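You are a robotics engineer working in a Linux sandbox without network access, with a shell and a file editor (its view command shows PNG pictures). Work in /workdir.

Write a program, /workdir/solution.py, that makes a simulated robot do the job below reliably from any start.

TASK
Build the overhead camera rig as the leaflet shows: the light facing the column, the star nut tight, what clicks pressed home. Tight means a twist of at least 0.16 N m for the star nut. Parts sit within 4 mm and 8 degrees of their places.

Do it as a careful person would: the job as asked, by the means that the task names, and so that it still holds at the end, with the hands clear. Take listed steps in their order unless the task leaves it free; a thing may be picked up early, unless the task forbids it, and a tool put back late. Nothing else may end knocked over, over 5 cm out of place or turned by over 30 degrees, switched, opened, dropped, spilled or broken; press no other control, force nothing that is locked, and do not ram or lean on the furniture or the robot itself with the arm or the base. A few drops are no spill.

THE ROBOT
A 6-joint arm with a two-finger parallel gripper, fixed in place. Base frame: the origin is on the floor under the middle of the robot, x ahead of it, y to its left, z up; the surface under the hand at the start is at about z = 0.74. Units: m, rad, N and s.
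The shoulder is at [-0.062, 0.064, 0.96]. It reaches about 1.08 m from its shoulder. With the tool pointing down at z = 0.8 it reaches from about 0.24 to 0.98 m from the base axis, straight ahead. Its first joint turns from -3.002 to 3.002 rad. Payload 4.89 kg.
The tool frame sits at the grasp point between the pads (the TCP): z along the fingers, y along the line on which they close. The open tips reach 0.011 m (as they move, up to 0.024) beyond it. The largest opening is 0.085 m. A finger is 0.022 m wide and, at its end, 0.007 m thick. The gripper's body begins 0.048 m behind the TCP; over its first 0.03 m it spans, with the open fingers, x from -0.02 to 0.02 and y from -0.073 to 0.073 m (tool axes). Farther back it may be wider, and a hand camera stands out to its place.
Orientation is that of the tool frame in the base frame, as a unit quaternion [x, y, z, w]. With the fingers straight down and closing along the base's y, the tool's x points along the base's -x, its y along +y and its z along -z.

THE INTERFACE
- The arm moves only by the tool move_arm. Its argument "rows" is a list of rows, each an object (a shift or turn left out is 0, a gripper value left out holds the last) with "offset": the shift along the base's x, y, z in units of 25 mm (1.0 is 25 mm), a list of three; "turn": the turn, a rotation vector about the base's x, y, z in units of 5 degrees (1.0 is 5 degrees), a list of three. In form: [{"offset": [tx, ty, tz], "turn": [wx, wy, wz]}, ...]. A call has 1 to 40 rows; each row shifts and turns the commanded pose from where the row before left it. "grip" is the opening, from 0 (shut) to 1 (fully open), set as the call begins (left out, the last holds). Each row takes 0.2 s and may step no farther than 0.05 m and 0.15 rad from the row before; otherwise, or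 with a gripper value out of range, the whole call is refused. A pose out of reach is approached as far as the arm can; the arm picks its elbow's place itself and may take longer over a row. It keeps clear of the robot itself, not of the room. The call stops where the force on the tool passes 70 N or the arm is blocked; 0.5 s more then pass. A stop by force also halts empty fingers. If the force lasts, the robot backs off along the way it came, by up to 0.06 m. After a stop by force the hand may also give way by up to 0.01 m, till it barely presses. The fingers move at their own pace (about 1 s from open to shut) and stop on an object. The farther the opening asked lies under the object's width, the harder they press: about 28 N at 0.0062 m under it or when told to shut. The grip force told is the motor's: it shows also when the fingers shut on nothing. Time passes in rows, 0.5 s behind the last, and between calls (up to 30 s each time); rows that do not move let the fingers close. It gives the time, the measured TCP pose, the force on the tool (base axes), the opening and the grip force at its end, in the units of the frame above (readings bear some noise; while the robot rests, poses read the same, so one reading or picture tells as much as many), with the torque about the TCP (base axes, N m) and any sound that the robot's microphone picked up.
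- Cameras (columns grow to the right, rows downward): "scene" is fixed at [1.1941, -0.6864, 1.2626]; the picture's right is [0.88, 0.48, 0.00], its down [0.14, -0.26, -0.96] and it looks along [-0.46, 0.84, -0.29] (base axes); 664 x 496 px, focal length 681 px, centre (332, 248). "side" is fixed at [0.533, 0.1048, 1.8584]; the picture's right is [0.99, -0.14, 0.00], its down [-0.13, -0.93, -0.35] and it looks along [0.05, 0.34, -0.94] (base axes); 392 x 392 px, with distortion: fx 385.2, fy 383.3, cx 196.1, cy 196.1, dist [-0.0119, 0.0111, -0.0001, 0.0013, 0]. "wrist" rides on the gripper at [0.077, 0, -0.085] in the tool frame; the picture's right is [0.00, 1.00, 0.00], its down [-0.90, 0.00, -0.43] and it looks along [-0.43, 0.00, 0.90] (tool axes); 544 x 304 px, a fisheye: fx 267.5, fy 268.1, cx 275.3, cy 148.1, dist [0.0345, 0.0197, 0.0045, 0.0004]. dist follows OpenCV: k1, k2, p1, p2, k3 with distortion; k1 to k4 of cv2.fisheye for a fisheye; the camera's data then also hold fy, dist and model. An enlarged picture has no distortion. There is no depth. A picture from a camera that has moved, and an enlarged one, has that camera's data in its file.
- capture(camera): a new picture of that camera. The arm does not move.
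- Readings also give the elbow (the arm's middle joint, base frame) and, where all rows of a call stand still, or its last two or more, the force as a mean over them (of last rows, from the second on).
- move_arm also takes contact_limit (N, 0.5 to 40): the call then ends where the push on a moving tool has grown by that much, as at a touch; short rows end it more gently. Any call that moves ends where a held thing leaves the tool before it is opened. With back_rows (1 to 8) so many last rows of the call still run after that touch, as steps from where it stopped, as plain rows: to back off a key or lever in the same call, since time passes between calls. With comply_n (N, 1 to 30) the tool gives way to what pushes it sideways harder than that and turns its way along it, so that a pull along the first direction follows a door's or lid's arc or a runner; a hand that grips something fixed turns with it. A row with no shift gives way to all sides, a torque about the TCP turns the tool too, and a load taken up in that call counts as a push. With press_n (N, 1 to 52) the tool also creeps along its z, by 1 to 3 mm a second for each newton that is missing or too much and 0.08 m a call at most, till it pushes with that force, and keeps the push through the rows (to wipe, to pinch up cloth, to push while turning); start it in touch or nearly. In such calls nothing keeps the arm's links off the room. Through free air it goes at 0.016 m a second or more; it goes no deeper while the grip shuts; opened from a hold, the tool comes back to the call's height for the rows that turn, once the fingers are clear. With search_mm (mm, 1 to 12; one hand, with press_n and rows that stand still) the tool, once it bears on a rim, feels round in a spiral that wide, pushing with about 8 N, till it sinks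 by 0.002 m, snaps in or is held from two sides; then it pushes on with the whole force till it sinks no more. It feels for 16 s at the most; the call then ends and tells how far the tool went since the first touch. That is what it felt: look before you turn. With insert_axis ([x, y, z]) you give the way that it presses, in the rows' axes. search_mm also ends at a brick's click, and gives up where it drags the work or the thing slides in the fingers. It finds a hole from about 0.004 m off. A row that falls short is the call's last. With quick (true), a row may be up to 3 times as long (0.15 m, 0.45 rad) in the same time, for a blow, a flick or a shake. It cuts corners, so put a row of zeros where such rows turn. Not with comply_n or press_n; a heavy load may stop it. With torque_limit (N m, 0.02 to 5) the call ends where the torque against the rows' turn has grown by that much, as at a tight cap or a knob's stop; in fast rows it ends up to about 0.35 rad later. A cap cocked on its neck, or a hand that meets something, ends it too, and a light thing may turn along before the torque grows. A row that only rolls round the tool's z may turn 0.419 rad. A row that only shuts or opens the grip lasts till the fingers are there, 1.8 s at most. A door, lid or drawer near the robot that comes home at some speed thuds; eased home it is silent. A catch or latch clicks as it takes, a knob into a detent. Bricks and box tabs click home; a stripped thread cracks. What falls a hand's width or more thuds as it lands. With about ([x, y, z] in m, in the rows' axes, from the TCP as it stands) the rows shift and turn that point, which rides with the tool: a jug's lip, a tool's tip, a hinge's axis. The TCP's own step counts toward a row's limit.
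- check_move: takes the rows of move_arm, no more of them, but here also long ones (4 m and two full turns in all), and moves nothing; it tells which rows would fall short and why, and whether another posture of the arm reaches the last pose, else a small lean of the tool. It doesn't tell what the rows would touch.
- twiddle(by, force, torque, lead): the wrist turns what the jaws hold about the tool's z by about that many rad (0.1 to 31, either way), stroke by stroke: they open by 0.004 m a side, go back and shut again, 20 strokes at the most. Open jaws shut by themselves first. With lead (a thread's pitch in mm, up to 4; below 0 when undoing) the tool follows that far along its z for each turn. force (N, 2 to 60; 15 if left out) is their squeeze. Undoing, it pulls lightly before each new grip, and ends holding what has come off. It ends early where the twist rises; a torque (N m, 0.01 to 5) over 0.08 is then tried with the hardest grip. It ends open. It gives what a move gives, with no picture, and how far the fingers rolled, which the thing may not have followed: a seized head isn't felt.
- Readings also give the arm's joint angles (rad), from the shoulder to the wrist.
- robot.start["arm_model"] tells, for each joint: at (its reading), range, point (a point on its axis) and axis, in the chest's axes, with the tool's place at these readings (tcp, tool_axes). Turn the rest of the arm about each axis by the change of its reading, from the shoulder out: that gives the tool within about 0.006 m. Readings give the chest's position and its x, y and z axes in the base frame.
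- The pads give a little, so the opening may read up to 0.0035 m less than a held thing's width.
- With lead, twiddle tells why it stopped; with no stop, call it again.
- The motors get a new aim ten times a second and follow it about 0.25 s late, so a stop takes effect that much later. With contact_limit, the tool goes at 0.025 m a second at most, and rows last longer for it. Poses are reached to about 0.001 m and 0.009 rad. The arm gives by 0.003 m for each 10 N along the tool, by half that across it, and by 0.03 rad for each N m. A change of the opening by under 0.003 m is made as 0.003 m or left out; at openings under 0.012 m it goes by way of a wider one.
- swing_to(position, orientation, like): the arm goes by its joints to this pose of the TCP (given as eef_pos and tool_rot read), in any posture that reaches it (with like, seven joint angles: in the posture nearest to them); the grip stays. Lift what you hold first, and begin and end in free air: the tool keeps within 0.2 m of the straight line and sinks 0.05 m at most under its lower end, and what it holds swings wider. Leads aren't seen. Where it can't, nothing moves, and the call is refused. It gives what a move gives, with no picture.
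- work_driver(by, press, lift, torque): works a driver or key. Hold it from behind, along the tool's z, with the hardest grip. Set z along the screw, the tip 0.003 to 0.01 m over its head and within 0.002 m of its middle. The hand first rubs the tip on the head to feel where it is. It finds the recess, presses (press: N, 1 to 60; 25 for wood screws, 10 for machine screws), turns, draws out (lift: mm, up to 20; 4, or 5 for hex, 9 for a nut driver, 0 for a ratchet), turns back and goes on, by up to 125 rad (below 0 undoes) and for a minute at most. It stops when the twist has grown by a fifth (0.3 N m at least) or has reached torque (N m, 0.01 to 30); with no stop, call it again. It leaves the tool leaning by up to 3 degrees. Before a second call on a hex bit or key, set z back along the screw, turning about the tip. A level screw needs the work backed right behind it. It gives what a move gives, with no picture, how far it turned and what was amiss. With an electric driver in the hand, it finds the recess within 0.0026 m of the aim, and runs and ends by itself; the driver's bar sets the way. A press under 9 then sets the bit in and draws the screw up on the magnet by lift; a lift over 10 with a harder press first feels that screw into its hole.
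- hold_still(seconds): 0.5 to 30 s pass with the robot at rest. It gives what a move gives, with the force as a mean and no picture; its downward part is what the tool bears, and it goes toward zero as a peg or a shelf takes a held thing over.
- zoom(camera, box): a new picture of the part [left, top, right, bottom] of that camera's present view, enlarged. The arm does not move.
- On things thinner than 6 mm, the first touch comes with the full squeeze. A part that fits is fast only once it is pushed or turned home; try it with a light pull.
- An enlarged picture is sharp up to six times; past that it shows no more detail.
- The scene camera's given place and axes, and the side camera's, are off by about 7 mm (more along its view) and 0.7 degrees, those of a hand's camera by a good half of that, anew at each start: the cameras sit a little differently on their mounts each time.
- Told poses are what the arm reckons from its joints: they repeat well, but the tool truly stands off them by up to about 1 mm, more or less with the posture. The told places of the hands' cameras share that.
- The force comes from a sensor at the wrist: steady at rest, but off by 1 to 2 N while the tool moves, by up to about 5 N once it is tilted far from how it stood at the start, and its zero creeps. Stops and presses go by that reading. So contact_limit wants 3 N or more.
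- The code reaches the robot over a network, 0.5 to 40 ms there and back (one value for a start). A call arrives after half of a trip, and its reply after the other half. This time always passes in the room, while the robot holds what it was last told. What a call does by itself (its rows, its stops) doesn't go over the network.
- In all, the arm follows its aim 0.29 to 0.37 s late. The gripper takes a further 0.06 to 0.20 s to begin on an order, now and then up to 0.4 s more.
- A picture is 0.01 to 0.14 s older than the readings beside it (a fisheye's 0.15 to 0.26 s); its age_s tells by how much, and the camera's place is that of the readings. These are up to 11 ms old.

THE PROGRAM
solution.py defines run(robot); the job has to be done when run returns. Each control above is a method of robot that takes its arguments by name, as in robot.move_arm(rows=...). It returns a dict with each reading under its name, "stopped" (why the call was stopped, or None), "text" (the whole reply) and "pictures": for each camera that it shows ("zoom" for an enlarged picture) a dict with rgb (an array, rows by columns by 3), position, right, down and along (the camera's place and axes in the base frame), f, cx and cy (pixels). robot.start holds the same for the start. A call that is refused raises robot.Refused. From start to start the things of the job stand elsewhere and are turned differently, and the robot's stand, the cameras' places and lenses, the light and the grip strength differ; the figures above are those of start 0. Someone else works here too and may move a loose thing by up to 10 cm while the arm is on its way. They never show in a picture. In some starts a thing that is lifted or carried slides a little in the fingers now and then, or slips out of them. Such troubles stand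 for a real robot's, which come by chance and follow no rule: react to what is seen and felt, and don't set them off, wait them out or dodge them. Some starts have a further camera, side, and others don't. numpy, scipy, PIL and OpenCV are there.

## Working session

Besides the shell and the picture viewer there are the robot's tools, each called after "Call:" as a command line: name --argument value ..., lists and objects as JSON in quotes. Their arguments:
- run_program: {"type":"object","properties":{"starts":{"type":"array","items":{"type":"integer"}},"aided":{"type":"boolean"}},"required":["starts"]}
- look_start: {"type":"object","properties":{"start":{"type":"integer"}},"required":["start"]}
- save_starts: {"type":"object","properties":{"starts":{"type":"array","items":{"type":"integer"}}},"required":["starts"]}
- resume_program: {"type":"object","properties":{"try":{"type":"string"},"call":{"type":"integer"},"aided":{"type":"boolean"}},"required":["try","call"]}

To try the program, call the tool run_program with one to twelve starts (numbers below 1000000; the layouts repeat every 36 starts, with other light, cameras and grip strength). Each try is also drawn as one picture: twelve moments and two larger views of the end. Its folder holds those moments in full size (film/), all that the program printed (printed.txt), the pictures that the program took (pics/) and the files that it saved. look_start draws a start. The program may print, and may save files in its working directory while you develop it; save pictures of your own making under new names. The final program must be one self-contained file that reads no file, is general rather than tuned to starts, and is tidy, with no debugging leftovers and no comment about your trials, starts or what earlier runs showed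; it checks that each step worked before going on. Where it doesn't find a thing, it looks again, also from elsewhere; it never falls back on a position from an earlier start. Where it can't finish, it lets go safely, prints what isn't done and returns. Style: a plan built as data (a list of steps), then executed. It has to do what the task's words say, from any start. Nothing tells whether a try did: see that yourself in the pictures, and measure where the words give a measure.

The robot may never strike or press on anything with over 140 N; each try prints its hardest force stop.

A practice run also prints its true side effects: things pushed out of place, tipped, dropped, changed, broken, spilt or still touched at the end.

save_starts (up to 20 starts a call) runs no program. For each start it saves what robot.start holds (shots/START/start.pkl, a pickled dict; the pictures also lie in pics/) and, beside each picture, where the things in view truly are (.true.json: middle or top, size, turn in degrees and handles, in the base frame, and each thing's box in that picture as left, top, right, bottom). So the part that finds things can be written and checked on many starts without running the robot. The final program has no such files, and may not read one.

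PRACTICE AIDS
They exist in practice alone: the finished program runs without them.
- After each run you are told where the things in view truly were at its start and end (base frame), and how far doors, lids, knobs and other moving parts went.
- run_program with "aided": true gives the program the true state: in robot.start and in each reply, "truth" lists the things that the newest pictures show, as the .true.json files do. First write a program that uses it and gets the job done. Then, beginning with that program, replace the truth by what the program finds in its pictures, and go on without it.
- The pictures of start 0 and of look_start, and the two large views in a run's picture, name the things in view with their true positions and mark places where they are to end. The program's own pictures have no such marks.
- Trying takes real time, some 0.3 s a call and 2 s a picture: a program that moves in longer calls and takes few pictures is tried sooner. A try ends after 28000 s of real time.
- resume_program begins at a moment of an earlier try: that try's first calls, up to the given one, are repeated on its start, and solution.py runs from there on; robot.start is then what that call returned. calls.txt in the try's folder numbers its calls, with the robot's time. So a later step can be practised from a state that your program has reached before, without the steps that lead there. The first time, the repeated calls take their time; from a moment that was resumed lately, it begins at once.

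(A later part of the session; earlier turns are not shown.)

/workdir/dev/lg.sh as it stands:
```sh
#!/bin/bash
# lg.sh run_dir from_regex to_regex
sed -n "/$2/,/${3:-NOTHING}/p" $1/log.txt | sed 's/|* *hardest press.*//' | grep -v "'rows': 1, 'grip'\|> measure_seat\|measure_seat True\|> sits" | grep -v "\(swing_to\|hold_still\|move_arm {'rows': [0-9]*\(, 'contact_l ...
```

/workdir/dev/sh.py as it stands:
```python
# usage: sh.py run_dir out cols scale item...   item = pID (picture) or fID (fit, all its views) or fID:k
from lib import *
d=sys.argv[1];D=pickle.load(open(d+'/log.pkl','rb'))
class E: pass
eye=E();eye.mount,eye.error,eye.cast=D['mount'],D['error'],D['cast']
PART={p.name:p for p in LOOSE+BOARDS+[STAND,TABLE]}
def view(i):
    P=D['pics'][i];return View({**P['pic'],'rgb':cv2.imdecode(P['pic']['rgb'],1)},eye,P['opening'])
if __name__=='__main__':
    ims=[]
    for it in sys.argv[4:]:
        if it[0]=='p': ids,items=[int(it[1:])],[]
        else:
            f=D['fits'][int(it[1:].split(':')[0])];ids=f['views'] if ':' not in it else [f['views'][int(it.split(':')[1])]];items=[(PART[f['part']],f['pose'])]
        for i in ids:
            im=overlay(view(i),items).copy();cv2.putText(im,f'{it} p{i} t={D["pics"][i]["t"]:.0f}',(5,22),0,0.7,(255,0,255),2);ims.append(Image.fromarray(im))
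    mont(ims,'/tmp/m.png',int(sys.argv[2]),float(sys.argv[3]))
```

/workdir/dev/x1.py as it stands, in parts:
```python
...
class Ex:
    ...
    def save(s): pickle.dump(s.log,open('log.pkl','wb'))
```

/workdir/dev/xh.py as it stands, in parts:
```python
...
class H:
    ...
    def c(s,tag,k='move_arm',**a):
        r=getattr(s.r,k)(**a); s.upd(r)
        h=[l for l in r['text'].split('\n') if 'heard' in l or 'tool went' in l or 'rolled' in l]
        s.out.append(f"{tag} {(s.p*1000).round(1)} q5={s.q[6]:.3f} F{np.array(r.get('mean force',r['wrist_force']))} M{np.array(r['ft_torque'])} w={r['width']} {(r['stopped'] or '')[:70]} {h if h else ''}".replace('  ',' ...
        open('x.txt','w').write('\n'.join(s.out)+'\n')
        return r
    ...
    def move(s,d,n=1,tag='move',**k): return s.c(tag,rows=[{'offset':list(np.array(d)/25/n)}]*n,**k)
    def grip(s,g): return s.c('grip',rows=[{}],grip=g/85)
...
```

Call:
run_program --starts '[0,1,2,3,5,6,7,12]'

```text
start 0: the program ran to its end; ended at 1845 s after 1208 calls; force stops 0; side effects: none; picture: runs/027_start0/film.png
truly, at the start (base frame, m): slate stand middle [0.654, 0.507, 0.762], turned -53.0 degrees; red boom middle [0.347, 0.618, 0.775], turned -45.0 degrees; counterweight middle [0.413, 0.858, 0.759], turned -167.0 degrees; small camera middle [0.902, 0.201, 0.779], turned -141.0 degrees; black column middle [0.425, 0.766, 0.806], turned -45.0 degrees; silver column middle [0.496, 0.695, 0.798], turned -45.0 degrees; star nut middle [0.395, 0.73, 0.758], turned 91.0 degrees; battery pack middle [0.75, 0.294, 0.759], turned 9.0 degrees; microphone middle [0.696, 0.269, 0.754], turned 138.0 degrees; foam windscreen middle [0.863, 0.117, 0.768], turned -106.0 degrees;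 video light middle [0.752, 0.136, 0.75], turned -108.0 degrees; column board middle [0.404, 0.674, 0.748], turned -45.0 degrees; gas cartridge middle [-0.042, 0.759, 0.774], turned -45.0 degrees; cartridge rest middle [-0.04, 0.762, 0.748], turned -45.0 degrees
truly, at the end (base frame, m): slate stand middle [0.654, 0.508, 0.762], turned -53.0 degrees; red boom middle [0.616, 0.556, 0.945], turned -55.0 degrees; counterweight middle [0.56, 0.637, 0.948], turned 105.0 degrees; small camera middle [0.666, 0.486, 0.937], turned -54.0 degrees; black column middle [0.597, 0.584, 0.816], turned -54.0 degrees; silver column middle [0.597, 0.584, 0.904], turned -54.0 degrees; star nut middle [0.597, 0.584, 0.949], turned 74.0 degrees; battery pack middle [0.667, 0.485, 0.974], turned -54.0 degrees; microphone middle [0.63, 0.536, 0.961], turned -151.0 degrees; foam windscreen middle [0.801, 0.273, 0.768], turned 90.0 degrees; video light middle [0.752, 0.136, 0.75], turned -108.0 degrees; leaflet middle [0.735, 0.573, 1.05], turned -45.0 degrees
the windscreen did not find its way in
the windscreen did not find its way in
the windscreen did not find its way in
the windscreen did not find its way in
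the windscreen did not find its way in
the windscreen did not find its way in
the windscreen did not find its way in
the windscreen did not find its way in
the windscreen did not find its way in
the windscreen did not find its way in
the windscreen did not find its way in
not done: windscreen, light
cpu 150

start 1: the program ran to its end; ended at 556 s after 367 calls; force stops 0; side effects: none; picture: runs/027_start1/film.png
truly, at the start (base frame, m): slate stand middle [0.686, 0.507, 0.762], turned -50.0 degrees; red boom middle [0.523, 0.852, 0.771], turned -50.0 degrees; counterweight middle [0.406, 0.599, 0.762], turned 92.0 degrees; small camera middle [0.938, 0.429, 0.762], turned -48.0 degrees; black column middle [0.449, 0.799, 0.806], turned -35.0 degrees; silver column middle [0.53, 0.741, 0.798], turned -35.0 degrees; star nut middle [0.605, 0.391, 0.75], turned -150.0 degrees; battery pack middle [0.886, 0.308, 0.759], turned 51.0 degrees; microphone middle [0.777, 0.182, 0.755], turned -135.0 degrees; foam windscreen middle [0.763, 0.293, 0.768], turned 59.0 degrees; video light middle [0.956, 0.227, 0.758], turned -29.0 degrees
truly, at the end (base frame, m): slate stand middle [0.686, 0.507, 0.762], turned -50.0 degrees; red boom middle [0.523, 0.852, 0.771], turned -50.0 degrees; counterweight middle [0.406, 0.599, 0.762], turned 92.0 degrees; small camera middle [0.938, 0.429, 0.762], turned -48.0 degrees; black column middle [0.625, 0.579, 0.816], turned -50.0 degrees; silver column middle [0.625, 0.579, 0.904], turned -50.0 degrees; star nut middle [0.605, 0.391, 0.75], turned -150.0 degrees; battery pack middle [0.886, 0.308, 0.759], turned 51.0 degrees; microphone middle [0.777, 0.182, 0.755], turned -135.0 degrees; foam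 windscreen middle [0.763, 0.293, 0.768], turned 59.0 degrees; video light middle [0.956, 0.227, 0.758], turned -29.0 degrees; column board middle [0.443, 0.705, 0.748], turned -35.0 degrees; gas cartridge middle [-0.007, 0.795, 0.774], turned -45.0 degrees
there is no way to take the boom
there is no way to take the boom
there is no way to take the boom
there is no way to take the boom
there is no way to take the boom
there is no way to take the boom
there is no way to take the boom
there is no way to take the boom
there is no way to take the boom
there is no way to take the boom
there is no way to take the boom
not done: boom, star nut, counterweight, camera, battery, microphone, windscreen, light
cpu 117

start 2: the program ran to its end; ended at 1928 s after 1221 calls; force stops 0; side effects: none; picture: runs/027_start2/film.png
truly, at the start (base frame, m): slate stand middle [0.536, 0.476, 0.762], turned -40.0 degrees; red boom middle [0.197, 0.728, 0.775], turned 151.0 degrees; counterweight middle [0.389, 0.745, 0.762], turned 13.0 degrees; small camera middle [0.631, 0.178, 0.779], turned -34.0 degrees; black column middle [0.339, 0.758, 0.806], turned -45.0 degrees; silver column middle [0.409, 0.687, 0.798], turned -45.0 degrees; star nut middle [0.314, 0.825, 0.758], turned -30.0 degrees; battery pack middle [0.691, 0.255, 0.759], turned -43.0 degrees; microphone middle [0.481, 0.29, 0.751], turned -62.0 degrees; foam windscreen middle [0.824, 0.067, 0.758], turned -97.0 degrees; video light middle [0.861, 0.22, 0.759], turned 44.0 degrees; leaflet middle [0.628, 0.538, 1.05], turned -45.0 degrees; column board middle [0.317, 0.666, 0.748], turned -45.0 degrees; camera board middle [0.717, 0.198, 0.748], turned -46.0 degrees
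truly, at the end (base frame, m): slate stand middle [0.534, 0.476, 0.762], turned -40.0 degrees; red boom middle [0.486, 0.513, 0.945], turned -43.0 degrees; counterweight middle [0.413, 0.581, 0.948], turned -11.0 degrees; small camera middle [0.549, 0.454, 0.937], turned -40.0 degrees; black column middle [0.461, 0.537, 0.816], turned -132.0 degrees; silver column middle [0.461, 0.537, 0.904], turned -42.0 degrees; star nut middle [0.461, 0.537, 0.949], turned -35.0 degrees; battery pack middle [0.55, 0.453, 0.974], turned -40.0 degrees; microphone middle [0.503, 0.497, 0.961], turned -146.0 degrees; foam windscreen middle [0.264, 0.603, 0.766], turned 2.0 degrees; video light middle [0.861, 0.22, 0.759], turned 44.0 degrees; leaflet middle [0.628, 0.538, 1.05], turned -45.0 degrees; column board middle [0.317, 0.666, 0.748], turned -45.0 degrees
the windscreen does not sit
the hand was stopped: stopped in row 5: the force on the tool changed by as much as was asked; the commanded pose now lies on the row's line, as far along as the tool got
the windscreen did not find its way in
the windscreen did not find its way in
the windscreen did not find its way in
the windscreen did not find its way in
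the windscreen did not find its way in
the windscreen did not find its way in
the windscreen did not find its way in
the windscreen did not find its way in
the windscreen did not find its way in
not done: windscreen, light
cpu 176

start 3: the program ran to its end; ended at 1525 s after 1025 calls; force stops 0; side effects: none; picture: runs/027_start3/film.png
truly, at the start (base frame, m): slate stand middle [0.571, 0.489, 0.762], turned -41.0 degrees; red boom middle [0.231, 0.67, 0.775], turned -39.0 degrees; counterweight middle [0.394, 0.634, 0.762], turned -26.0 degrees; small camera middle [0.97, 0.172, 0.762], turned -135.0 degrees; black column middle [0.372, 0.769, 0.806], turned -47.0 degrees; silver column middle [0.44, 0.696, 0.798], turned -47.0 degrees; star nut middle [0.327, 0.791, 0.758], turned 71.0 degrees; battery pack middle [0.516, 0.334, 0.751], turned 129.0 degrees; microphone middle [0.735, 0.173, 0.759], turned 76.0 degrees; foam windscreen middle [0.851, 0.384, 0.76], turned 111.0 degrees; video light middle [0.651, 0.287, 0.758], turned 57.0 degrees; camera board middle [0.761, 0.246, 0.748], turned -45.0 degrees; leaflet middle [0.664, 0.573, 1.05], turned -45.0 degrees
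truly, at the end (base frame, m): slate stand middle [0.565, 0.486, 0.762], turned -38.0 degrees; red boom middle [0.518, 0.525, 0.945], turned -37.0 degrees; counterweight middle [0.438, 0.585, 0.948], turned -20.0 degrees; small camera middle [0.587, 0.474, 0.937], turned -39.0 degrees; black column middle [0.491, 0.545, 0.816], turned -38.0 degrees; silver column middle [0.491, 0.545, 0.904], turned -38.0 degrees; star nut middle [0.491, 0.545, 0.949], turned 147.0 degrees; battery pack middle [0.588, 0.473, 0.975], turned 141.0 degrees; microphone middle [0.538, 0.511, 0.961], turned -151.0 degrees; foam windscreen middle [0.593, 0.652, 0.76], turned -25.0 degrees; video light middle [0.651, 0.287, 0.758], turned 58.0 degrees; column board middle [0.347, 0.678, 0.748], turned -47.0 degrees; gas cartridge middle [-0.113, 0.759, 0.774], turned -45.0 degrees
the hand was stopped: stopped in row 4: the force on the tool changed by as much as was asked; the commanded pose now lies on the row's line, as far along as the tool got
the star nut has moved
the windscreen did not find its way in
the windscreen did not find its way in
the windscreen did not find its way in
the windscreen does not sit
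there is no way to see the windscreen
there is no way to see the windscreen
there is no way to see the windscreen
there is no way to see the windscreen
there is no way to see the windscreen
there is no way to see the windscreen
there is no way to see the windscreen
not done: windscreen, light
cpu 169

start 5: the program ran to its end; ended at 2021 s after 1345 calls; force stops 0; side effects: none; picture: runs/027_start5/film.png
truly, at the start (base frame, m): slate stand middle [0.583, 0.422, 0.762], turned 51.0 degrees; red boom middle [0.34, 0.555, 0.775], turned -43.0 degrees; counterweight middle [0.355, 0.678, 0.762], turned -1.0 degrees; small camera middle [0.715, 0.199, 0.779], turned 147.0 degrees; black column middle [0.412, 0.706, 0.806], turned -43.0 degrees; silver column middle [0.486, 0.638, 0.798], turned -43.0 degrees; star nut middle [0.514, 0.691, 0.75], turned 15.0 degrees; battery pack middle [0.897, 0.144, 0.759], turned 143.0 degrees; microphone middle [0.8, 0.099, 0.759], turned 174.0 degrees; foam windscreen middle [0.719, 0.298, 0.76], turned 25.0 degrees; video light middle [0.916, 0.242, 0.758], turned 165.0 degrees
truly, at the end (base frame, m): slate stand middle [0.594, 0.399, 0.762], turned 59.0 degrees; red boom middle [0.565, 0.348, 0.944], turned 56.0 degrees; counterweight middle [0.509, 0.266, 0.949], turned -31.0 degrees; small camera middle [0.613, 0.42, 0.935], turned -122.0 degrees; black column middle [0.545, 0.319, 0.816], turned -122.0 degrees; silver column middle [0.546, 0.32, 0.904], turned -123.0 degrees; star nut middle [0.546, 0.32, 0.949], turned 5.0 degrees; battery pack middle [0.614, 0.422, 0.973], turned 58.0 degrees; microphone middle [0.579, 0.369, 0.96], turned -55.0 degrees; foam windscreen middle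 [0.424, 0.511, 0.768], turned 12.0 degrees; video light middle [0.916, 0.242, 0.758], turned 158.0 degrees; column board middle [0.395, 0.614, 0.748], turned -43.0 degrees; leaflet middle [0.734, 0.503, 1.05], turned -45.0 degrees
the star nut does not sit
the windscreen did not find its way in
the windscreen did not find its way in
the windscreen did not find its way in
the windscreen did not find its way in
the windscreen did not find its way in
the windscreen did not find its way in
the windscreen did not find its way in
the windscreen did not find its way in
the windscreen did not find its way in
the windscreen did not find its way in
the windscreen did not find its way in
not done: windscreen, light
cpu 168

start 6: the program ran to its end; ended at 1783 s after 1192 calls; force stops 0; side effects: none; picture: runs/027_start6/film.png
truly, at the start (base frame, m): slate stand middle [0.598, 0.542, 0.762], turned -48.0 degrees; red boom middle [0.256, 0.735, 0.775], turned -40.0 degrees; counterweight middle [0.316, 0.846, 0.762], turned -156.0 degrees; small camera middle [0.773, 0.278, 0.779], turned -137.0 degrees; black column middle [0.375, 0.803, 0.806], turned -45.0 degrees; silver column middle [0.445, 0.732, 0.798], turned -45.0 degrees; star nut middle [0.472, 0.451, 0.75], turned 109.0 degrees; battery pack middle [0.855, 0.205, 0.759], turned -120.0 degrees; microphone middle [0.911, 0.351, 0.754], turned 46.0 degrees; foam windscreen middle [0.988, 0.292, 0.76], turned -144.0 degrees; video light middle [0.588, 0.319, 0.75], turned -89.0 degrees; camera board middle [0.781, 0.276, 0.748], turned -44.0 degrees; leaflet middle [0.699, 0.609, 1.05], turned -45.0 degrees
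truly, at the end (base frame, m): slate stand middle [0.6, 0.541, 0.762], turned -48.0 degrees; red boom middle [0.564, 0.582, 0.943], turned -48.0 degrees; counterweight middle [0.498, 0.655, 0.951], turned -169.0 degrees; small camera middle [0.622, 0.518, 0.932], turned -48.0 degrees; black column middle [0.538, 0.611, 0.816], turned -48.0 degrees; silver column middle [0.54, 0.608, 0.904], turned -48.0 degrees; star nut middle [0.541, 0.607, 0.949], turned 141.0 degrees; battery pack middle [0.623, 0.516, 0.97], turned -48.0 degrees; microphone middle [0.581, 0.564, 0.959], turned -125.0 degrees; foam windscreen middle [0.573, 0.575, 0.776], turned -69.0 degrees; video light middle [0.588, 0.319, 0.75], turned -89.0 degrees; leaflet middle [0.699, 0.609, 1.05], turned -45.0 degrees; column board middle [0.354, 0.711, 0.748], turned -45.0 degrees
there is no free way
there is no free way
the windscreen did not find its way in
the windscreen did not find its way in
the windscreen did not find its way in
the windscreen did not find its way in
the windscreen did not find its way in
the windscreen does not sit
the windscreen does not sit
there is no way to take the windscreen
there is no way to take the windscreen
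there is no way to take the windscreen
there is no way to take the windscreen
not done: windscreen, light
cpu 178

start 7: the program ran to its end; ended at 394 s after 295 calls; force stops 0; side effects: rig nut is still touched; picture: runs/027_start7/film.png
truly, at the start (base frame, m): slate stand middle [0.534, 0.553, 0.762], turned -127.0 degrees; red boom middle [0.184, 0.871, 0.772], turned -128.0 degrees; counterweight middle [0.454, 0.693, 0.754], turned -169.0 degrees; small camera middle [0.857, 0.194, 0.762], turned -16.0 degrees; black column middle [0.319, 0.872, 0.806], turned -45.0 degrees; silver column middle [0.39, 0.801, 0.798], turned -45.0 degrees; star nut middle [0.414, 0.865, 0.75], turned 123.0 degrees; battery pack middle [0.735, 0.371, 0.759], turned -39.0 degrees; microphone middle [0.674, 0.309, 0.759], turned -97.0 degrees; foam windscreen middle [0.899, 0.305, 0.76], turned 107.0 degrees; video light middle [0.756, 0.323, 0.758], turned 161.0 degrees; wooden post middle [0.768, -0.128, 0.768], turned -45.0 degrees; dome nut middle [0.814, -0.082, 0.758], turned -45.0 degrees; lemon oil bottle middle [0.874, -0.022, 0.806], turned -45.0 degrees; chilli oil bottle middle [0.934, 0.038, 0.806], turned -45.0 degrees; wooden post middle [0.824, -0.185, 0.768], turned -45.0 degrees
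truly, at the end (base frame, m): slate stand middle [0.496, 0.514, 0.762], turned -127.0 degrees; red boom middle [0.532, 0.563, 0.944], turned -126.0 degrees; counterweight middle [0.454, 0.693, 0.754], turned -169.0 degrees; small camera middle [0.857, 0.194, 0.762], turned -16.0 degrees; black column middle [0.553, 0.59, 0.816], turned -126.0 degrees; silver column middle [0.553, 0.59, 0.904], turned -126.0 degrees; star nut middle [0.04, 0.487, 1.314], turned 144.0 degrees; battery pack middle [0.735, 0.371, 0.759], turned -39.0 degrees; microphone middle [0.674, 0.309, 0.759], turned -97.0 degrees; foam windscreen middle [0.899, 0.305, 0.76], turned 107.0 degrees; video light middle [0.756, 0.323, 0.758], turned 161.0 degrees
the silver column does not sit
there is no free way
there is no free way
there is no free way
there is no free way
there is no free way
there is no free way
there is no free way
there is no free way
there is no free way
there is no free way
there is no free way
there is no free way
there is no free way
there is no free way
there is no free way
there is no free way
there is no free way
not done: star nut, counterweight, camera, battery, microphone, windscreen, light
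cpu 67

start 12: the program ran to its end; ended at 738 s after 522 calls; force stops 0; side effects: none; picture: runs/027_start12/film.png
truly, at the start (base frame, m): slate stand middle [0.351, -0.512, 0.762], turned -130.0 degrees; red boom middle [0.476, -0.205, 0.775], turned -135.0 degrees; counterweight middle [0.693, -0.308, 0.754], turned -3.0 degrees; small camera middle [0.122, -0.618, 0.779], turned 87.0 degrees; black column middle [0.624, -0.283, 0.806], turned -135.0 degrees; silver column middle [0.554, -0.354, 0.798], turned -135.0 degrees; star nut middle [0.633, -0.394, 0.75], turned 59.0 degrees; battery pack middle [0.016, -0.669, 0.759], turned 26.0 degrees; microphone middle [0.139, -0.835, 0.759], turned 67.0 degrees; foam windscreen middle [0.025, -0.81, 0.768], turned 148.0 degrees; video light middle [0.107, -0.772, 0.758], turned 158.0 degrees; column board middle [0.533, -0.262, 0.748], turned -135.0 degrees; gas cartridge middle [0.618, 0.184, 0.774], turned -135.0 degrees; cartridge rest middle [0.621, 0.181, 0.748], turned -135.0 degrees
truly, at the end (base frame, m): slate stand middle [0.351, -0.512, 0.762], turned -130.0 degrees; red boom middle [0.39, -0.466, 0.944], turned -130.0 degrees; counterweight middle [0.693, -0.308, 0.754], turned -3.0 degrees; small camera middle [0.122, -0.618, 0.779], turned 87.0 degrees; black column middle [0.413, -0.44, 0.816], turned -130.0 degrees; silver column middle [0.413, -0.44, 0.904], turned -130.0 degrees; star nut middle [0.633, -0.394, 0.75], turned 59.0 degrees; battery pack middle [0.016, -0.669, 0.759], turned 26.0 degrees; microphone middle [0.139, -0.835, 0.759], turned 67.0 degrees; foam windscreen middle [0.025, -0.81, 0.768], turned 148.0 degrees; video light middle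 [0.107, -0.772, 0.758], turned 158.0 degrees; column board middle [0.532, -0.262, 0.748], turned -135.0 degrees; leaflet middle [0.432, -0.593, 1.05], turned -135.0 degrees
there is no way to take the star nut
there is no way to take the star nut
there is no way to take the star nut
there is no way to take the star nut
there is no way to take the star nut
there is no way to take the star nut
there is no way to take the star nut
there is no way to take the star nut
there is no way to take the star nut
there is no way to take the star nut
there is no way to take the star nut
not done: star nut, counterweight, camera, battery, microphone, windscreen, light
cpu 136
```

```bash
cd /workdir && W=190 dev/lg.sh runs/027_start0 "> line_up windscreen" "Setback in advance" | head -22; W=190 dev/lg.sh runs/027_start2 "> line_up windscreen" "Setback in advance" | head -26; grep -n "= state" runs/027_start0/log.txt | sed -n 9,12p
```

```text
 795.6 > line_up windscreen #517
 804.4 fit 92 windscreen [90] q=0.42 n=42 moved [0 -0 0.] [0 -0 0.] at [635.06 537.98 1022.01] tilt 1.4
 804.4 load 0.3 N moved [-0.57 0.33 -0.01] [-0.4 0.05 -0.24]
 804.4 fit 93 microphone [90] q=0 n=28 moved [0.05 -1.02 0.11] [0 0 0.] at [632.89 538.43 962.31] tilt 1.7
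 805.5 > lower windscreen #524
 808.2 #525 {10,cl: 4} [636.1 543.3 1029.7] F [0.5 0.2 -0.5] M [0.01,0.05,0.05] w 0.0255 28.3 
 809.6 #526 {8,cl: 4} [636.1 543.3 1028.] F [0.6 0.4 0.9] M [0.02,0.08,0.04] w 0.0255 27.9 STOP5 
 810.9 #527 {7,cl: 5} [636 543.6 1028.] F [1.2 -0.1 1.6] M [0.0,0.11,0.06] w 0.0255 28 STOP4 
 817.4 #528 {4,press_n: 9.0,search_mm: 4} [635 543.4 1027.4] F [0 1.7 1.7] M [0.05,0.1,0.03] w 0.0255 27.8 stopped in row 4: it sank and bears again,or is held from two sides the tool went s
 818.9 #529 {4,press_n: 1.0} [635 543.1 1027.9] F [0.5 0.9 0.4] M [0.04,0.09,0.05] w 0.0255 27.3 
 820.3 #530 {7,cl: 6} [635.1 542.6 1027.8] F [0.4 0.8 1.5] M [0.02,0.07,0.04] w 0.0255 27.8 STOP4 
 826.2 #531 {4,press_n: 9.0,search_mm: 4} [635.1 540.3 1027.4] F [0.8 1.2 2.3] M [0.1,0.09,0.04] w 0.0255 28.3 stopped in row 4: it sank and bears again,or is held from two sides the tool we
 827.7 #532 {4,press_n: 1.0} [635.1 540.1 1027.8] F [0.8 0.1 0.6] M [0.11,0.11,0.06] w 0.0255 27.7 
 829.1 #533 {7,cl: 7} [635.3 539.3 1027.5] F [0.7 0.3 1.5] M [0.12,0.11,0.06] w 0.0255 27.8 STOP5 
 830.6 ! Setback in lower the windscreen did not find its way in
 830.6 ! Setback in advance the windscreen did not find its way in
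 884.1 > line_up windscreen #572
 891 fit 101 windscreen [98] q=0.43 n=54 moved [-0 -0 -0.] [0 -0 -0.] at [632.24 535.71 1023.17] tilt 2.9
 891 load 1.1 N moved [0.04 0.57 -0.89] [0.23 -1.35 0.32]
 891 fit 102 microphone [98] q=0 n=0 moved [0 0 0.] [0 -0 0.] at [631.9 537.27 961.4] tilt 1.5
 893.2 > lower windscreen #579
 895 #580 {10,cl: 4} [625.1 536.5 1026.1] F [0.7 -0.1 0.5] M [0.04,-0.06,0.06] w 0.026 23.8 STOP6 
 881.8 > line_up windscreen #540
 890.8 fit 99 windscreen [97] q=0.34 n=54 moved [0 -0 0.] [0 -0 0.] at [506.98 498.52 1022.94] tilt 1.8
 890.8 load -2.6 N moved [-0.18 -0.08 0.13] [-0.06 -0.32 0.07]
 890.8 fit 100 microphone [97] q=0.58 n=119 moved [-0.25 0.55 -0.61] [-0.04 0.02 0.] at [504.67 500.27 961.88] tilt 1.8
 892.7 > lower windscreen #549
 895.4 #550 {10,cl: 4} [471.9 496.6 1006.9] F [-2.2 -2.3 2.8] M [0.19,0.17,0.25] w 0.0252 39.3 
 897.3 #551 {8,cl: 4} [470.5 496.6 999.1] F [-3.9 -2.3 1.9] M [0.2,0.15,0.25] w 0.0252 39.5 STOP7 
 897.3 height 5.6 0 0
 897.3 > press windscreen #551
 898.7 #552 {4,press_n: 6.0} [471.1 496 997.7] F [-4.8 -1.7 4.2] M [0.16,0.13,0.21] w 0.0252 38.8 
 900.2 #553 {4,press_n: 10.0} [470.8 496.1 994.7] F [-5.7 -2.3 4.8] M [0.18,0.09,0.23] w 0.0252 38.9 
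 901.7 #554 {4,press_n: 14.0} [472 496.2 987.] F [-2.8 -2.1 2.4] M [0.16,0.09,0.21] w 0.0252 39 heard: pop
 904 #555 {8,press_n: 1.0} [471.8 496.3 989.2] F [-2.4 -2.2 2.2] M [0.19,0.08,0.23] w 0.0252 38.9 
 904 height -0 -1 1
 917.2 fit 101 microphone [98,99] q=0.41 n=121 moved [-0 -0 -0.] [-0 -0 -0.] at [510.56 495.14 958.94] tilt 3.8
 917.2 follow microphone True [5.89 -5.13 -2.94]
 917.2 fit 102 windscreen [98,99] q=0 n=211 moved [2.29 -0.03 3.01] [1.15 0.44 2.56] at [514.42 493.9 992.13] tilt 4.9
 917.2 sits False [26.05 26.55 41.69 0.31]
 917.2 ! Setback in advance the windscreen does not sit
 995.3 > line_up windscreen #624
1000.2 REFUSED swing_to it found no way there; nothing moved [0.65 -0.12 2.35 3.1 1.73 -0.14] [0.8 0.77 1.99 4.43 2.04 0.01]
1002 REFUSED swing_to it found no way there; nothing moved [0.74 0.35 2.24 3.86 1.91 -0.06] [0.8 0.77 1.99 4.43 2.04 0.01]
1006.7 #630 {5,cl: 8} [480.4 484.5 1006.9] F [-3.2 -2.7 7.8] M [-0.14,0.47,0.43] w 0.0248 38.8 STOP5 heard: snap
1007.8 ! Setback in line_up the hand was stopped: STOP5; the commanded pose now lies on the rows line,as far along as the tool got
1007.8 ! Setback in advance the hand was stopped: STOP5; the commanded pose now lies on the rows line,as far along as the tool got
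1060.7 > line_up windscreen #669
407: 698.3 = state 8 call 442
452: 765.3 = state 9 call 491
492: 830.6 = state 10 call 534
541: 914.2 = state 11 call 588
```

```bash
cd /workdir && python3 dev/sh.py runs/027_start2 3 0.6 p96 p97 p98 && cp /tmp/m.png /tmp/m2.png && python3 dev/sh.py runs/027_start0 3 0.6 p89 p90 p98 && python3 -c "
from PIL import Image
a,b=Image.open('/tmp/m2.png'),Image.open('/tmp/m.png');c=Image.new('RGB',(a.width,a.height*2));c.paste(a,(0,0));c.paste(b,(0,a.height));c.save('/tmp/m.png')"
```

```text
(no output)
```

View /tmp/m.png

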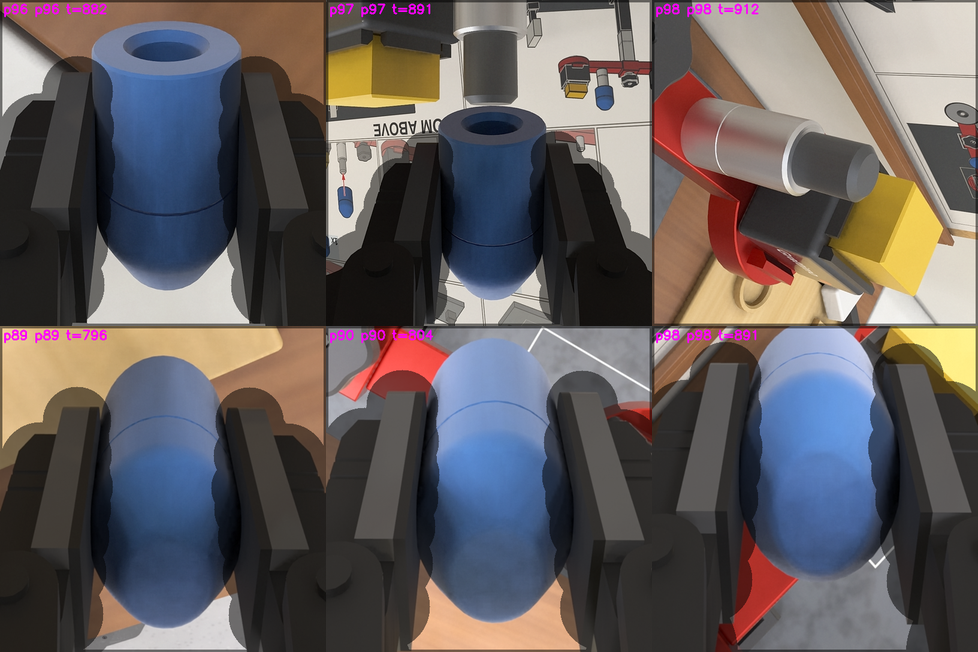

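```bash
cd /workdir && cat dev/xh.py > solution.py; cat >> solution.py <<'E'
def run(robot):
    h=H(robot);o=[]
    for seq in [(31,),(39,31),(30,),(37,34,30),(29,),(38,30)]*3:
        s=str(seq)
        for g in seq: r=h.grip(g); s+=f" {r['width']*1e3:.1f}/{r['gripper_force']}{'!' if r['stopped'] else ''}"
        for k in range(2): r=h.c('rest','hold_still',seconds=.7); s+=f" r{r['width']*1e3:.1f}/{r['gripper_force']}"
        r=h.move([0,0,10],4); s+=f" up{r['width']*1e3:.1f}/{r['gripper_force']}{'!' if r['stopped'] else ''}"
        r=h.move([0,0,780.8-h.p[2]*1e3],4); s+=f" dn{r['width']*1e3:.1f}/{r['gripper_force']}{'!' if r['stopped'] else ''}"
        h.grip(50);o.append(s)
    open('x.txt','w').write('\n'.join(o)+'\n')
E
```

```text
(no output)
```

Call:
resume_program --try "024_start0" --call 501

```text
start 0: the program ran to its end; ended at 993 s after 120 calls; force stops 0; side effects: none; picture: runs/028_start0/film.png
truly, at the start (base frame, m): slate stand middle [0.654, 0.507, 0.762], turned -53.0 degrees; red boom middle [0.347, 0.618, 0.775], turned -45.0 degrees; counterweight middle [0.413, 0.858, 0.759], turned -167.0 degrees; small camera middle [0.902, 0.201, 0.779], turned -141.0 degrees; black column middle [0.425, 0.766, 0.806], turned -45.0 degrees; silver column middle [0.496, 0.695, 0.798], turned -45.0 degrees; star nut middle [0.395, 0.73, 0.758], turned 91.0 degrees; battery pack middle [0.75, 0.294, 0.759], turned 9.0 degrees; microphone middle [0.696, 0.269, 0.754], turned 138.0 degrees; foam windscreen middle [0.863, 0.117, 0.768], turned -106.0 degrees; video light middle [0.752, 0.136, 0.75], turned -108.0 degrees; column board middle [0.404, 0.674, 0.748], turned -45.0 degrees; gas cartridge middle [-0.042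, 0.759, 0.774], turned -45.0 degrees; cartridge rest middle [-0.04, 0.762, 0.748], turned -45.0 degrees
truly, at the end (base frame, m): slate stand middle [0.654, 0.507, 0.762], turned -53.0 degrees; red boom middle [0.616, 0.555, 0.945], turned -56.0 degrees; counterweight middle [0.56, 0.637, 0.948], turned 115.0 degrees; small camera middle [0.664, 0.484, 0.937], turned 123.0 degrees; black column middle [0.597, 0.583, 0.816], turned -55.0 degrees; silver column middle [0.597, 0.583, 0.904], turned -55.0 degrees; star nut middle [0.597, 0.583, 0.949], turned 73.0 degrees; battery pack middle [0.665, 0.484, 0.974], turned -57.0 degrees; microphone middle [0.629, 0.536, 0.961], turned -161.0 degrees; foam windscreen middle [0.862, 0.117, 0.768], turned -105.0 degrees; video light middle [0.752, 0.136, 0.75], turned -108.0 degrees; camera board middle [0.872, 0.259, 0.748], turned -42.0 degrees; chilli oil bottle middle [1.04, -0.068, 0.806], turned -45.0 degrees; lemon oil bottle middle [0.98, -0.128, 0.806], turned -45.0 degrees; dome nut middle [0.92, -0.188, 0.758], turned -45.0 degrees; basil oil bottle middle [1.096, -0.125, 0.806], turned -45.0 degrees
```

```bash
cd /workdir && sort runs/028_start0/x.txt
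```

```text
(29,) 30.8/5.2 r30.8/5.4 r30.8/5.7 up30.8/5.2 dn30.8/5.1
(29,) 31.3/8.6 r31.3/4.0 r31.3/5.5 up31.3/5.2 dn31.3/5.1
(29,) 31.5/8.4! r30.4/5.7 r30.8/5.8 up30.4/5.4 dn30.8/5.2
(30,) 30.8/4.0 r31.5/4.4 r31.3/4.0 up31.3/4.1 dn31.3/3.8
(30,) 32.0/3.2 r32.0/3.5 r32.0/3.7 up32.0/3.5 dn32.0/3.8
(30,) 32.0/3.7 r32.0/4.4 r32.0/4.0 up32.0/3.3 dn32.0/4.0
(31,) 31.5/4.0 r31.5/3.7 r31.5/3.9 up31.5/3.9 dn31.5/3.8
(31,) 32.9/3.1 r32.9/2.8 r32.9/2.4 up32.9/2.9 dn32.9/2.5
(31,) 33.6/6.4! r32.4/2.8 r32.4/3.7 up32.4/3.3 dn32.4/2.8
(37, 34, 30) 36.8/0.0 34.5/1.1 34.0/7.4! r31.5/3.6 r31.5/3.7 up31.5/3.6 dn31.5/4.1
(37, 34, 30) 37.3/0.1 34.5/0.4! 29.2/0.1 r31.5/2.9 r29.9/0.0 up31.5/6.6! dn33.6/7.3!
(37, 34, 30) 37.3/0.1 34.5/0.8! 32.0/3.7 r32.0/3.5 r32.0/3.7 up32.0/3.7 dn32.0/3.8
(38, 30) 38.0/0.0 32.0/3.8 r32.0/3.9 r32.0/3.5 up32.0/3.2 dn32.0/3.4
(38, 30) 38.0/0.1 32.0/3.6 r32.0/3.5 r32.0/3.7 up32.0/3.8 dn32.0/3.7
(38, 30) 38.4/0.0 32.9/8.9! r37.3/0.6 r31.3/4.5 up40.0/0.0 dn31.5/10.2!
(39, 31) 38.9/0.0 32.4/2.9 r32.4/2.6 r32.4/2.8 up32.4/3.0 dn32.4/3.3
(39, 31) 39.1/0.0 32.9/2.8 r32.9/3.0 r32.9/2.5 up32.9/2.7 dn32.9/2.4
(39, 31) 39.1/0.0 32.9/2.9 r32.9/2.7 r32.9/2.9 up32.9/2.5 dn32.9/3.1
```

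```bash
cd /workdir && grep -h REFUSED runs/027_start*/log.txt | sed 's/REFUSED swing_to//' | cut -c1-170 | head -30; W=190 dev/lg.sh runs/027_start7 "> advance star" | head -20
```

```text
  19.2     it found no way there; nothing moved [-1.96  0.02  1.67  1.86  1.45 -1.12] [-1.93  0.38  1.23  1.94  1.54 -2.79]
  22.1     it found no way there; nothing moved [-1.92  0.22  1.4   1.87  1.5  -1.92] [-1.93  0.38  1.23  1.94  1.54 -2.79]
  22.1     it found no way there; nothing moved [-1.92  0.22  1.4   1.87  1.5  -1.92] [-2.01  0.22  1.34  1.84  1.5  -2.45]
  23.3     it found no way there; nothing moved [-1.92  0.23  1.19  1.67  1.5  -1.93] [-1.93  0.38  1.23  1.94  1.54 -2.79]
  23.3     it found no way there; nothing moved [-1.92  0.23  1.19  1.67  1.5  -1.93] [-1.92  0.31  1.15  1.75  1.53 -2.33]
  23.3     it found no way there; nothing moved [-1.92  0.23  1.19  1.67  1.5  -1.93] [-1.97  0.29  0.96  1.53  1.55 -2.39]
  25.4     it found no way there; nothing moved [-1.93  0.5   0.78  1.57  1.54 -2.8 ] [-1.93  0.45  1.1   1.83  1.53 -2.79]
  26.6     it found no way there; nothing moved [-1.92  0.56  0.56  1.4   1.55 -2.79] [-1.93  0.45  1.1   1.83  1.53 -2.79]
  26.6     it found no way there; nothing moved [-1.92  0.56  0.56  1.4   1.55 -2.79] [-1.97  0.25  1.42  2.07  1.58 -2.6 ]
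  26.6     it found no way there; nothing moved [-1.92  0.56  0.56  1.4   1.55 -2.79] [-2.09  0.32  0.88  1.82  1.37 -2.79]
  26.6     it found no way there; nothing moved [-1.92  0.56  0.56  1.4   1.55 -2.79] [-2.15  0.32  1.21  1.71  1.39 -2.91]
  26.6     it found no way there; nothing moved [-1.92  0.56  0.56  1.4   1.55 -2.79] [-2.02  0.38  0.98  1.55  1.5  -2.82]
 517.2     it found no way there; nothing moved [-1.49  0.16  1.78  2.09  1.59  1.81] [-2.36 -0.02  1.96  2.02  0.81  2.  ]
 518.7     it found no way there; nothing moved [-1.92  0.04  1.79  1.94  1.18  1.92] [-2.36 -0.02  1.96  2.02  0.81  2.  ]
 518.7     it found no way there; nothing moved [-1.92  0.04  1.79  1.94  1.18  1.92] [-2.14 -0.03  1.72  1.8   0.98  1.94]
 518.7     it found no way there; nothing moved [-1.92  0.04  1.79  1.94  1.18  1.92] [-2.46 -0.08  1.88  1.79  0.81  1.86]
 520.1     it found no way there; nothing moved [-2.   -0.07  1.73  1.71  1.23  1.77] [-2.36 -0.02  1.96  2.02  0.81  2.  ]
 520.1     it found no way there; nothing moved [-2.   -0.07  1.73  1.71  1.23  1.77] [-2.2  -0.08  1.77  1.75  1.02  1.86]
 520.1     it found no way there; nothing moved [-2.   -0.07  1.73  1.71  1.23  1.77] [-2.36  0.15  1.71  1.67  0.81  1.14]
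 520.1     it found no way there; nothing moved [-2.   -0.07  1.73  1.71  1.23  1.77] [-2.28  0.01  1.62  1.47  1.06  1.32]
 520.1     it found no way there; nothing moved [-2.   -0.07  1.73  1.71  1.23  1.77] [-2.01 -0.06  1.51  1.47  1.2   1.77]
 520.1     it found no way there; nothing moved [-2.   -0.07  1.73  1.71  1.23  1.77] [-2.21 -0.16  1.72  1.49  1.24  1.62]
 520.1     it found no way there; nothing moved [-2.   -0.07  1.73  1.71  1.23  1.77] [-2.45  0.14  1.59  1.42  0.8   1.08]
 520.1     it found no way there; nothing moved [-2.   -0.07  1.73  1.71  1.23  1.77] [-2.05 -0.1   1.62  1.75  1.24  1.54]
 520.1     it found no way there; nothing moved [-2.   -0.07  1.73  1.71  1.23  1.77] [-2.35 -0.07  1.97  1.93  0.82  1.22]
 520.1     it found no way there; nothing moved [-2.   -0.07  1.73  1.71  1.23  1.77] [-2.26 -0.12  1.84  1.69  1.05  1.42]
 520.1     it found no way there; nothing moved [-2.   -0.07  1.73  1.71  1.23  1.77] [-2.49 -0.15  1.85  1.6   0.83  1.03]
 520.1     it found no way there; nothing moved [-2.   -0.07  1.73  1.71  1.23  1.77] [-2.34 -0.14  1.75  1.81  0.91  1.13]
 520.1     it found no way there; nothing moved [-2.   -0.07  1.73  1.71  1.23  1.77] [-2.44 -0.22  1.86  1.53  1.04  1.19]
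 520.1     it found no way there; nothing moved [-2.   -0.07  1.73  1.71  1.23  1.77] [-2.04 -0.24  1.89  1.92  1.37  1.73]
 313.2 > advance star nut #212
 320.5 fit 42 silver column [46,47] q=0.34 n=181 moved [0 0 0.] [0 0 0.] at [553.05 590.04 904.06] tilt 0.1
 320.5 follow silver column True [0.76 0.99 -0.31]
 320.5 > locate star nut #219
 332.5 fit 43 star nut [48,49] q=0.77 n=360 moved [-0.99 0.93 -0.16] [1.37 0.84 1.5] at [413.16 864.91 749.14] tilt 0.8
 332.5 fit 44 star nut [48,49] q=0.73 n=359 moved [-0.21 -0.04 0.17] [-0.15 0.12 -0.12] at [412.94 864.85 749.32] tilt 0.7
 332.5 transfer star nut 8.5 w 0.033 z [0.35 0.61 -0.71] at [-7.45 -12.9 28.89] q [1.03 1.36 0.31 -0.68 -1.53 -0.05] stop (array([-405 ,-197.99,8.]),array([0.,0.,1.]))
 332.5 > take star nut #228
 344.5 fit 45 star nut [48,49,50] q=0.72 n=545 moved [0.2 -0.13 0.9] [-0.04 0.18 0.1] at [413.14 864.72 750.22] tilt 0.5
 344.5 fit 46 star nut [50] q=0.63 n=186 moved [-0.1 -0.1 0.42] [-0.03 0.38 0.13] at [413.05 864.63 750.64] tilt 0.1
 351.7 fit 47 star nut [51] q=0.68 n=119 moved [-0 0 -0.] [-0 -0 0.] at [412.9 865.69 775.29] tilt 2.8
 351.7 load 1.2 N moved [0.49 -0.63 0.84] [-0.05 2.38 -0.25]
 351.7 > set_down #240
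 353.3 ! Setback in set_down there is no free way
 353.3 ! Setback in advance there is no free way
 353.3 = state 6 call 241
 354.6 > set_down #242
 354.6 ! Setback in set_down there is no free way
 354.6 = state 7 call 242
 356.4 > set_down #243
```

```bash
cd /workdir && W=170 dev/lg.sh runs/027_start7 "> line_up silver" "> advance boom" | grep -v "press_n: \(6\|10\|14\)" | head -30; echo; grep -B7 "Setback in advance the hand was stopped" runs/027_start3/log.txt | cut -c1-200 | sed 's/  */ /g'; grep -B5 "star nut has moved" runs/027_start3/log.txt | head -6| cut -c1-200 | sed 's/  */ /g'; grep -B6 "star nut does not sit" runs/027_start5/log.txt | cut -c1-200 | sed 's/  */ /g'
```

```text
 201.7 > line_up silver column #129
 207.5 fit 25 silver column [30] q=0.51 n=101 moved [-0 -0 -0.] [0 -0 -0.] at [552.67 589.06 935.65] tilt 0.2
 207.5 load 0.4 N moved [0.1 -0.38 -0.11] [-0.07 -0.19 0.03]
 207.5 fit 26 black column [30] q=0.69 n=102 moved [-1 0.94 -0.27] [-0.05 -0.12 -0.01] at [551.4 590.92 816.94] tilt 0.1
 208.8 > lower silver column #135
 211.7 #136 {11,cl: 4} [550.3 592 925.3] F [-1.2 0.5 -1.4] M [-0.08,-0.19,0.03] w 0.0221 40.6 
 214.1 #137 {8,cl: 4} [549.8 592.2 912.5] F [-1.5 1.1 -0.2] M [-0.16,-0.29,0.02] w 0.0221 41.1 STOP8 
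 214.1 height 1.4 0 0
 214.1 > press silver column #137
 219.9 #141 {4,press_n: 18.0} [549.8 592.7 911.3] F [-3.7 -1.3 16.2] M [-0.36,-0.29,0.03] w 0.0221 40.9 heard: snap
 222.2 #142 {8,press_n: 1.0} [549.8 592.6 911.3] F [-1.8 0.9 -0.6] M [-0.21,-0.5,0.04] w 0.0221 41.1 
 222.2 height 0.2 1 0
 233.6 fit 27 black column [31,32] q=0.51 n=99 moved [0 -0 0.] [0 0 -0.] at [552.35 588.22 820.74] tilt 0.4
 233.6 follow black column True [0.95 -2.69 3.81]
 233.6 fit 28 silver column [31,32] q=0.67 n=341 moved [-0.34 1.89 -3.67] [-0.29 0.1 7.24] at [552.02 589.58 904.07] tilt 0.1
 233.6 sits False [1.67 -3.68 0.32 7.24]
 233.6 ! Setback in advance the silver column does not sit
 233.6 = state 3 call 151
 233.6 > advance silver column #151
 245.8 fit 29 black column [33,34] q=0.74 n=180 moved [0 -0 -0.] [-0 -0 0.] at [552.05 589.78 816.5] tilt 0.2
 245.8 follow black column True [-0.31 1.56 -4.24]
 251.8 fit 30 black column [35,36] q=0.71 n=108 moved [0 0 0.] [-0 0 0.] at [552.13 590.06 816.76] tilt 0.2
 251.8 follow black column True [0.09 0.28 0.26]
 251.8 fit 31 silver column [35,36] q=0.66 n=295 moved [-0.12 0.1 0.47] [-0.08 0.08 0.06] at [551.74 590.14 904.23] tilt 0.1
 251.8 sits True [0.19 0.47 0.11 0.06]
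 251.8 = state 4 call 168
 251.8 > advance boom #168

 200.9 fit 23 silver column [28, 29] q=0.70 n=309 moved [ 0.21 -0.74 0.51] [0.84 0.42 2.83] at [499.27 552.5 905.1 ] tilt 0.1
 200.9 sits True [0.14 0.51 0.93 2.84]
 200.9 > tamp silver column #137
 203.4 #138 move_arm {'rows': 1, 'grip': 0.0} [491. 538.2 957.6] F [ 2.5 12. 8.9] M [-0.09, 0.13, -0.02] w 0.0172 23.1 
 204.7 #139 move_arm {'rows': 8, 'contact_limit': 8} [484.8 532.9 958.4] F [-7. -2.1 -0.4] M [-0.64, 0.42, -0.13] w 0.0168 22.9 stopped in row 4: the force on the tool changed by as much as was as
 205.5 #140 move_arm {'rows': 1} [489.7 535.2 959.4] F [-2.7 -2. 1.9] M [-0.55, 0.31, -0.18] w 0.0172 22.7 heard: pop
 205.5 ! Setback in tamp the hand was stopped: stopped in row 4: the force on the tool changed by as much as was asked; the commanded pose now lies on the row's line, as far along as the tool got
 205.5 ! Setback in advance the hand was stopped: stopped in row 4: the force on the tool changed by as much as was asked; the commanded pose now lies on the row's line, as far along as the tool got
 372.9 transfer star nut 0.68 w 0.033 z [ 0. 0. -1.] at [ 0. 0. 27.06] q [1.02 0.74 1.52 2.29 1.44 1.78] stop None
 372.9 > take star nut #278
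 374.9 #279 move_arm {'rows': 1, 'grip': 0.553} [221.2 740. 802.9] F [-0.1 2.7 -1.1] M [-0.34, -0.05, -0.25] w 0.0472 0.1 
 378.8 fit 53 star nut [57, 58, 59] q=0.16 n=310 moved [ 0.75 -0.36 -0.36] [ 0.18 -0.16 -0.28] at [285.78 678.9 769.23] tilt 7.4
 378.8 fit 54 star nut [59] q=0.04 n=194 moved [ 0.17 -0.05 -0.26] [ 0.24 -0.4 -0.08] at [285.96 678.85 768.97] tilt 7.3
 378.8 ! Setback in take the star nut has moved
 609.8 fit 59 silver column [59, 60] q=0.13 n=65 moved [-0. -0. -0.] [0. 0. 0.] at [544.88 318.52 903.71] tilt 0.3
 609.8 follow silver column False [0. 0. 0.]
 609.8 fit 60 star nut [59, 60] q=0.75 n=384 moved [3.57 5.43 0.38] [-1.23 0.98 7.45] at [548.5 324.14 949.09] tilt 1.8
 609.8 fit 61 star nut [59, 60] q=0.75 n=384 moved [3.57 5.45 0.35] [ -1.39 0.67 -12.48] at [548.5 324.17 949.06] tilt 1.8
 609.8 fit 62 star nut [59, 60] q=0.22 n=394 moved [0.92 3.05 0.53] [ 0.5 0.43 -5.81] at [545.85 321.77 949.24] tilt 0.6
 609.8 sits False [6.22 0.41 1.56 0. ]
 609.8 ! Setback in advance the star nut does not sit
```

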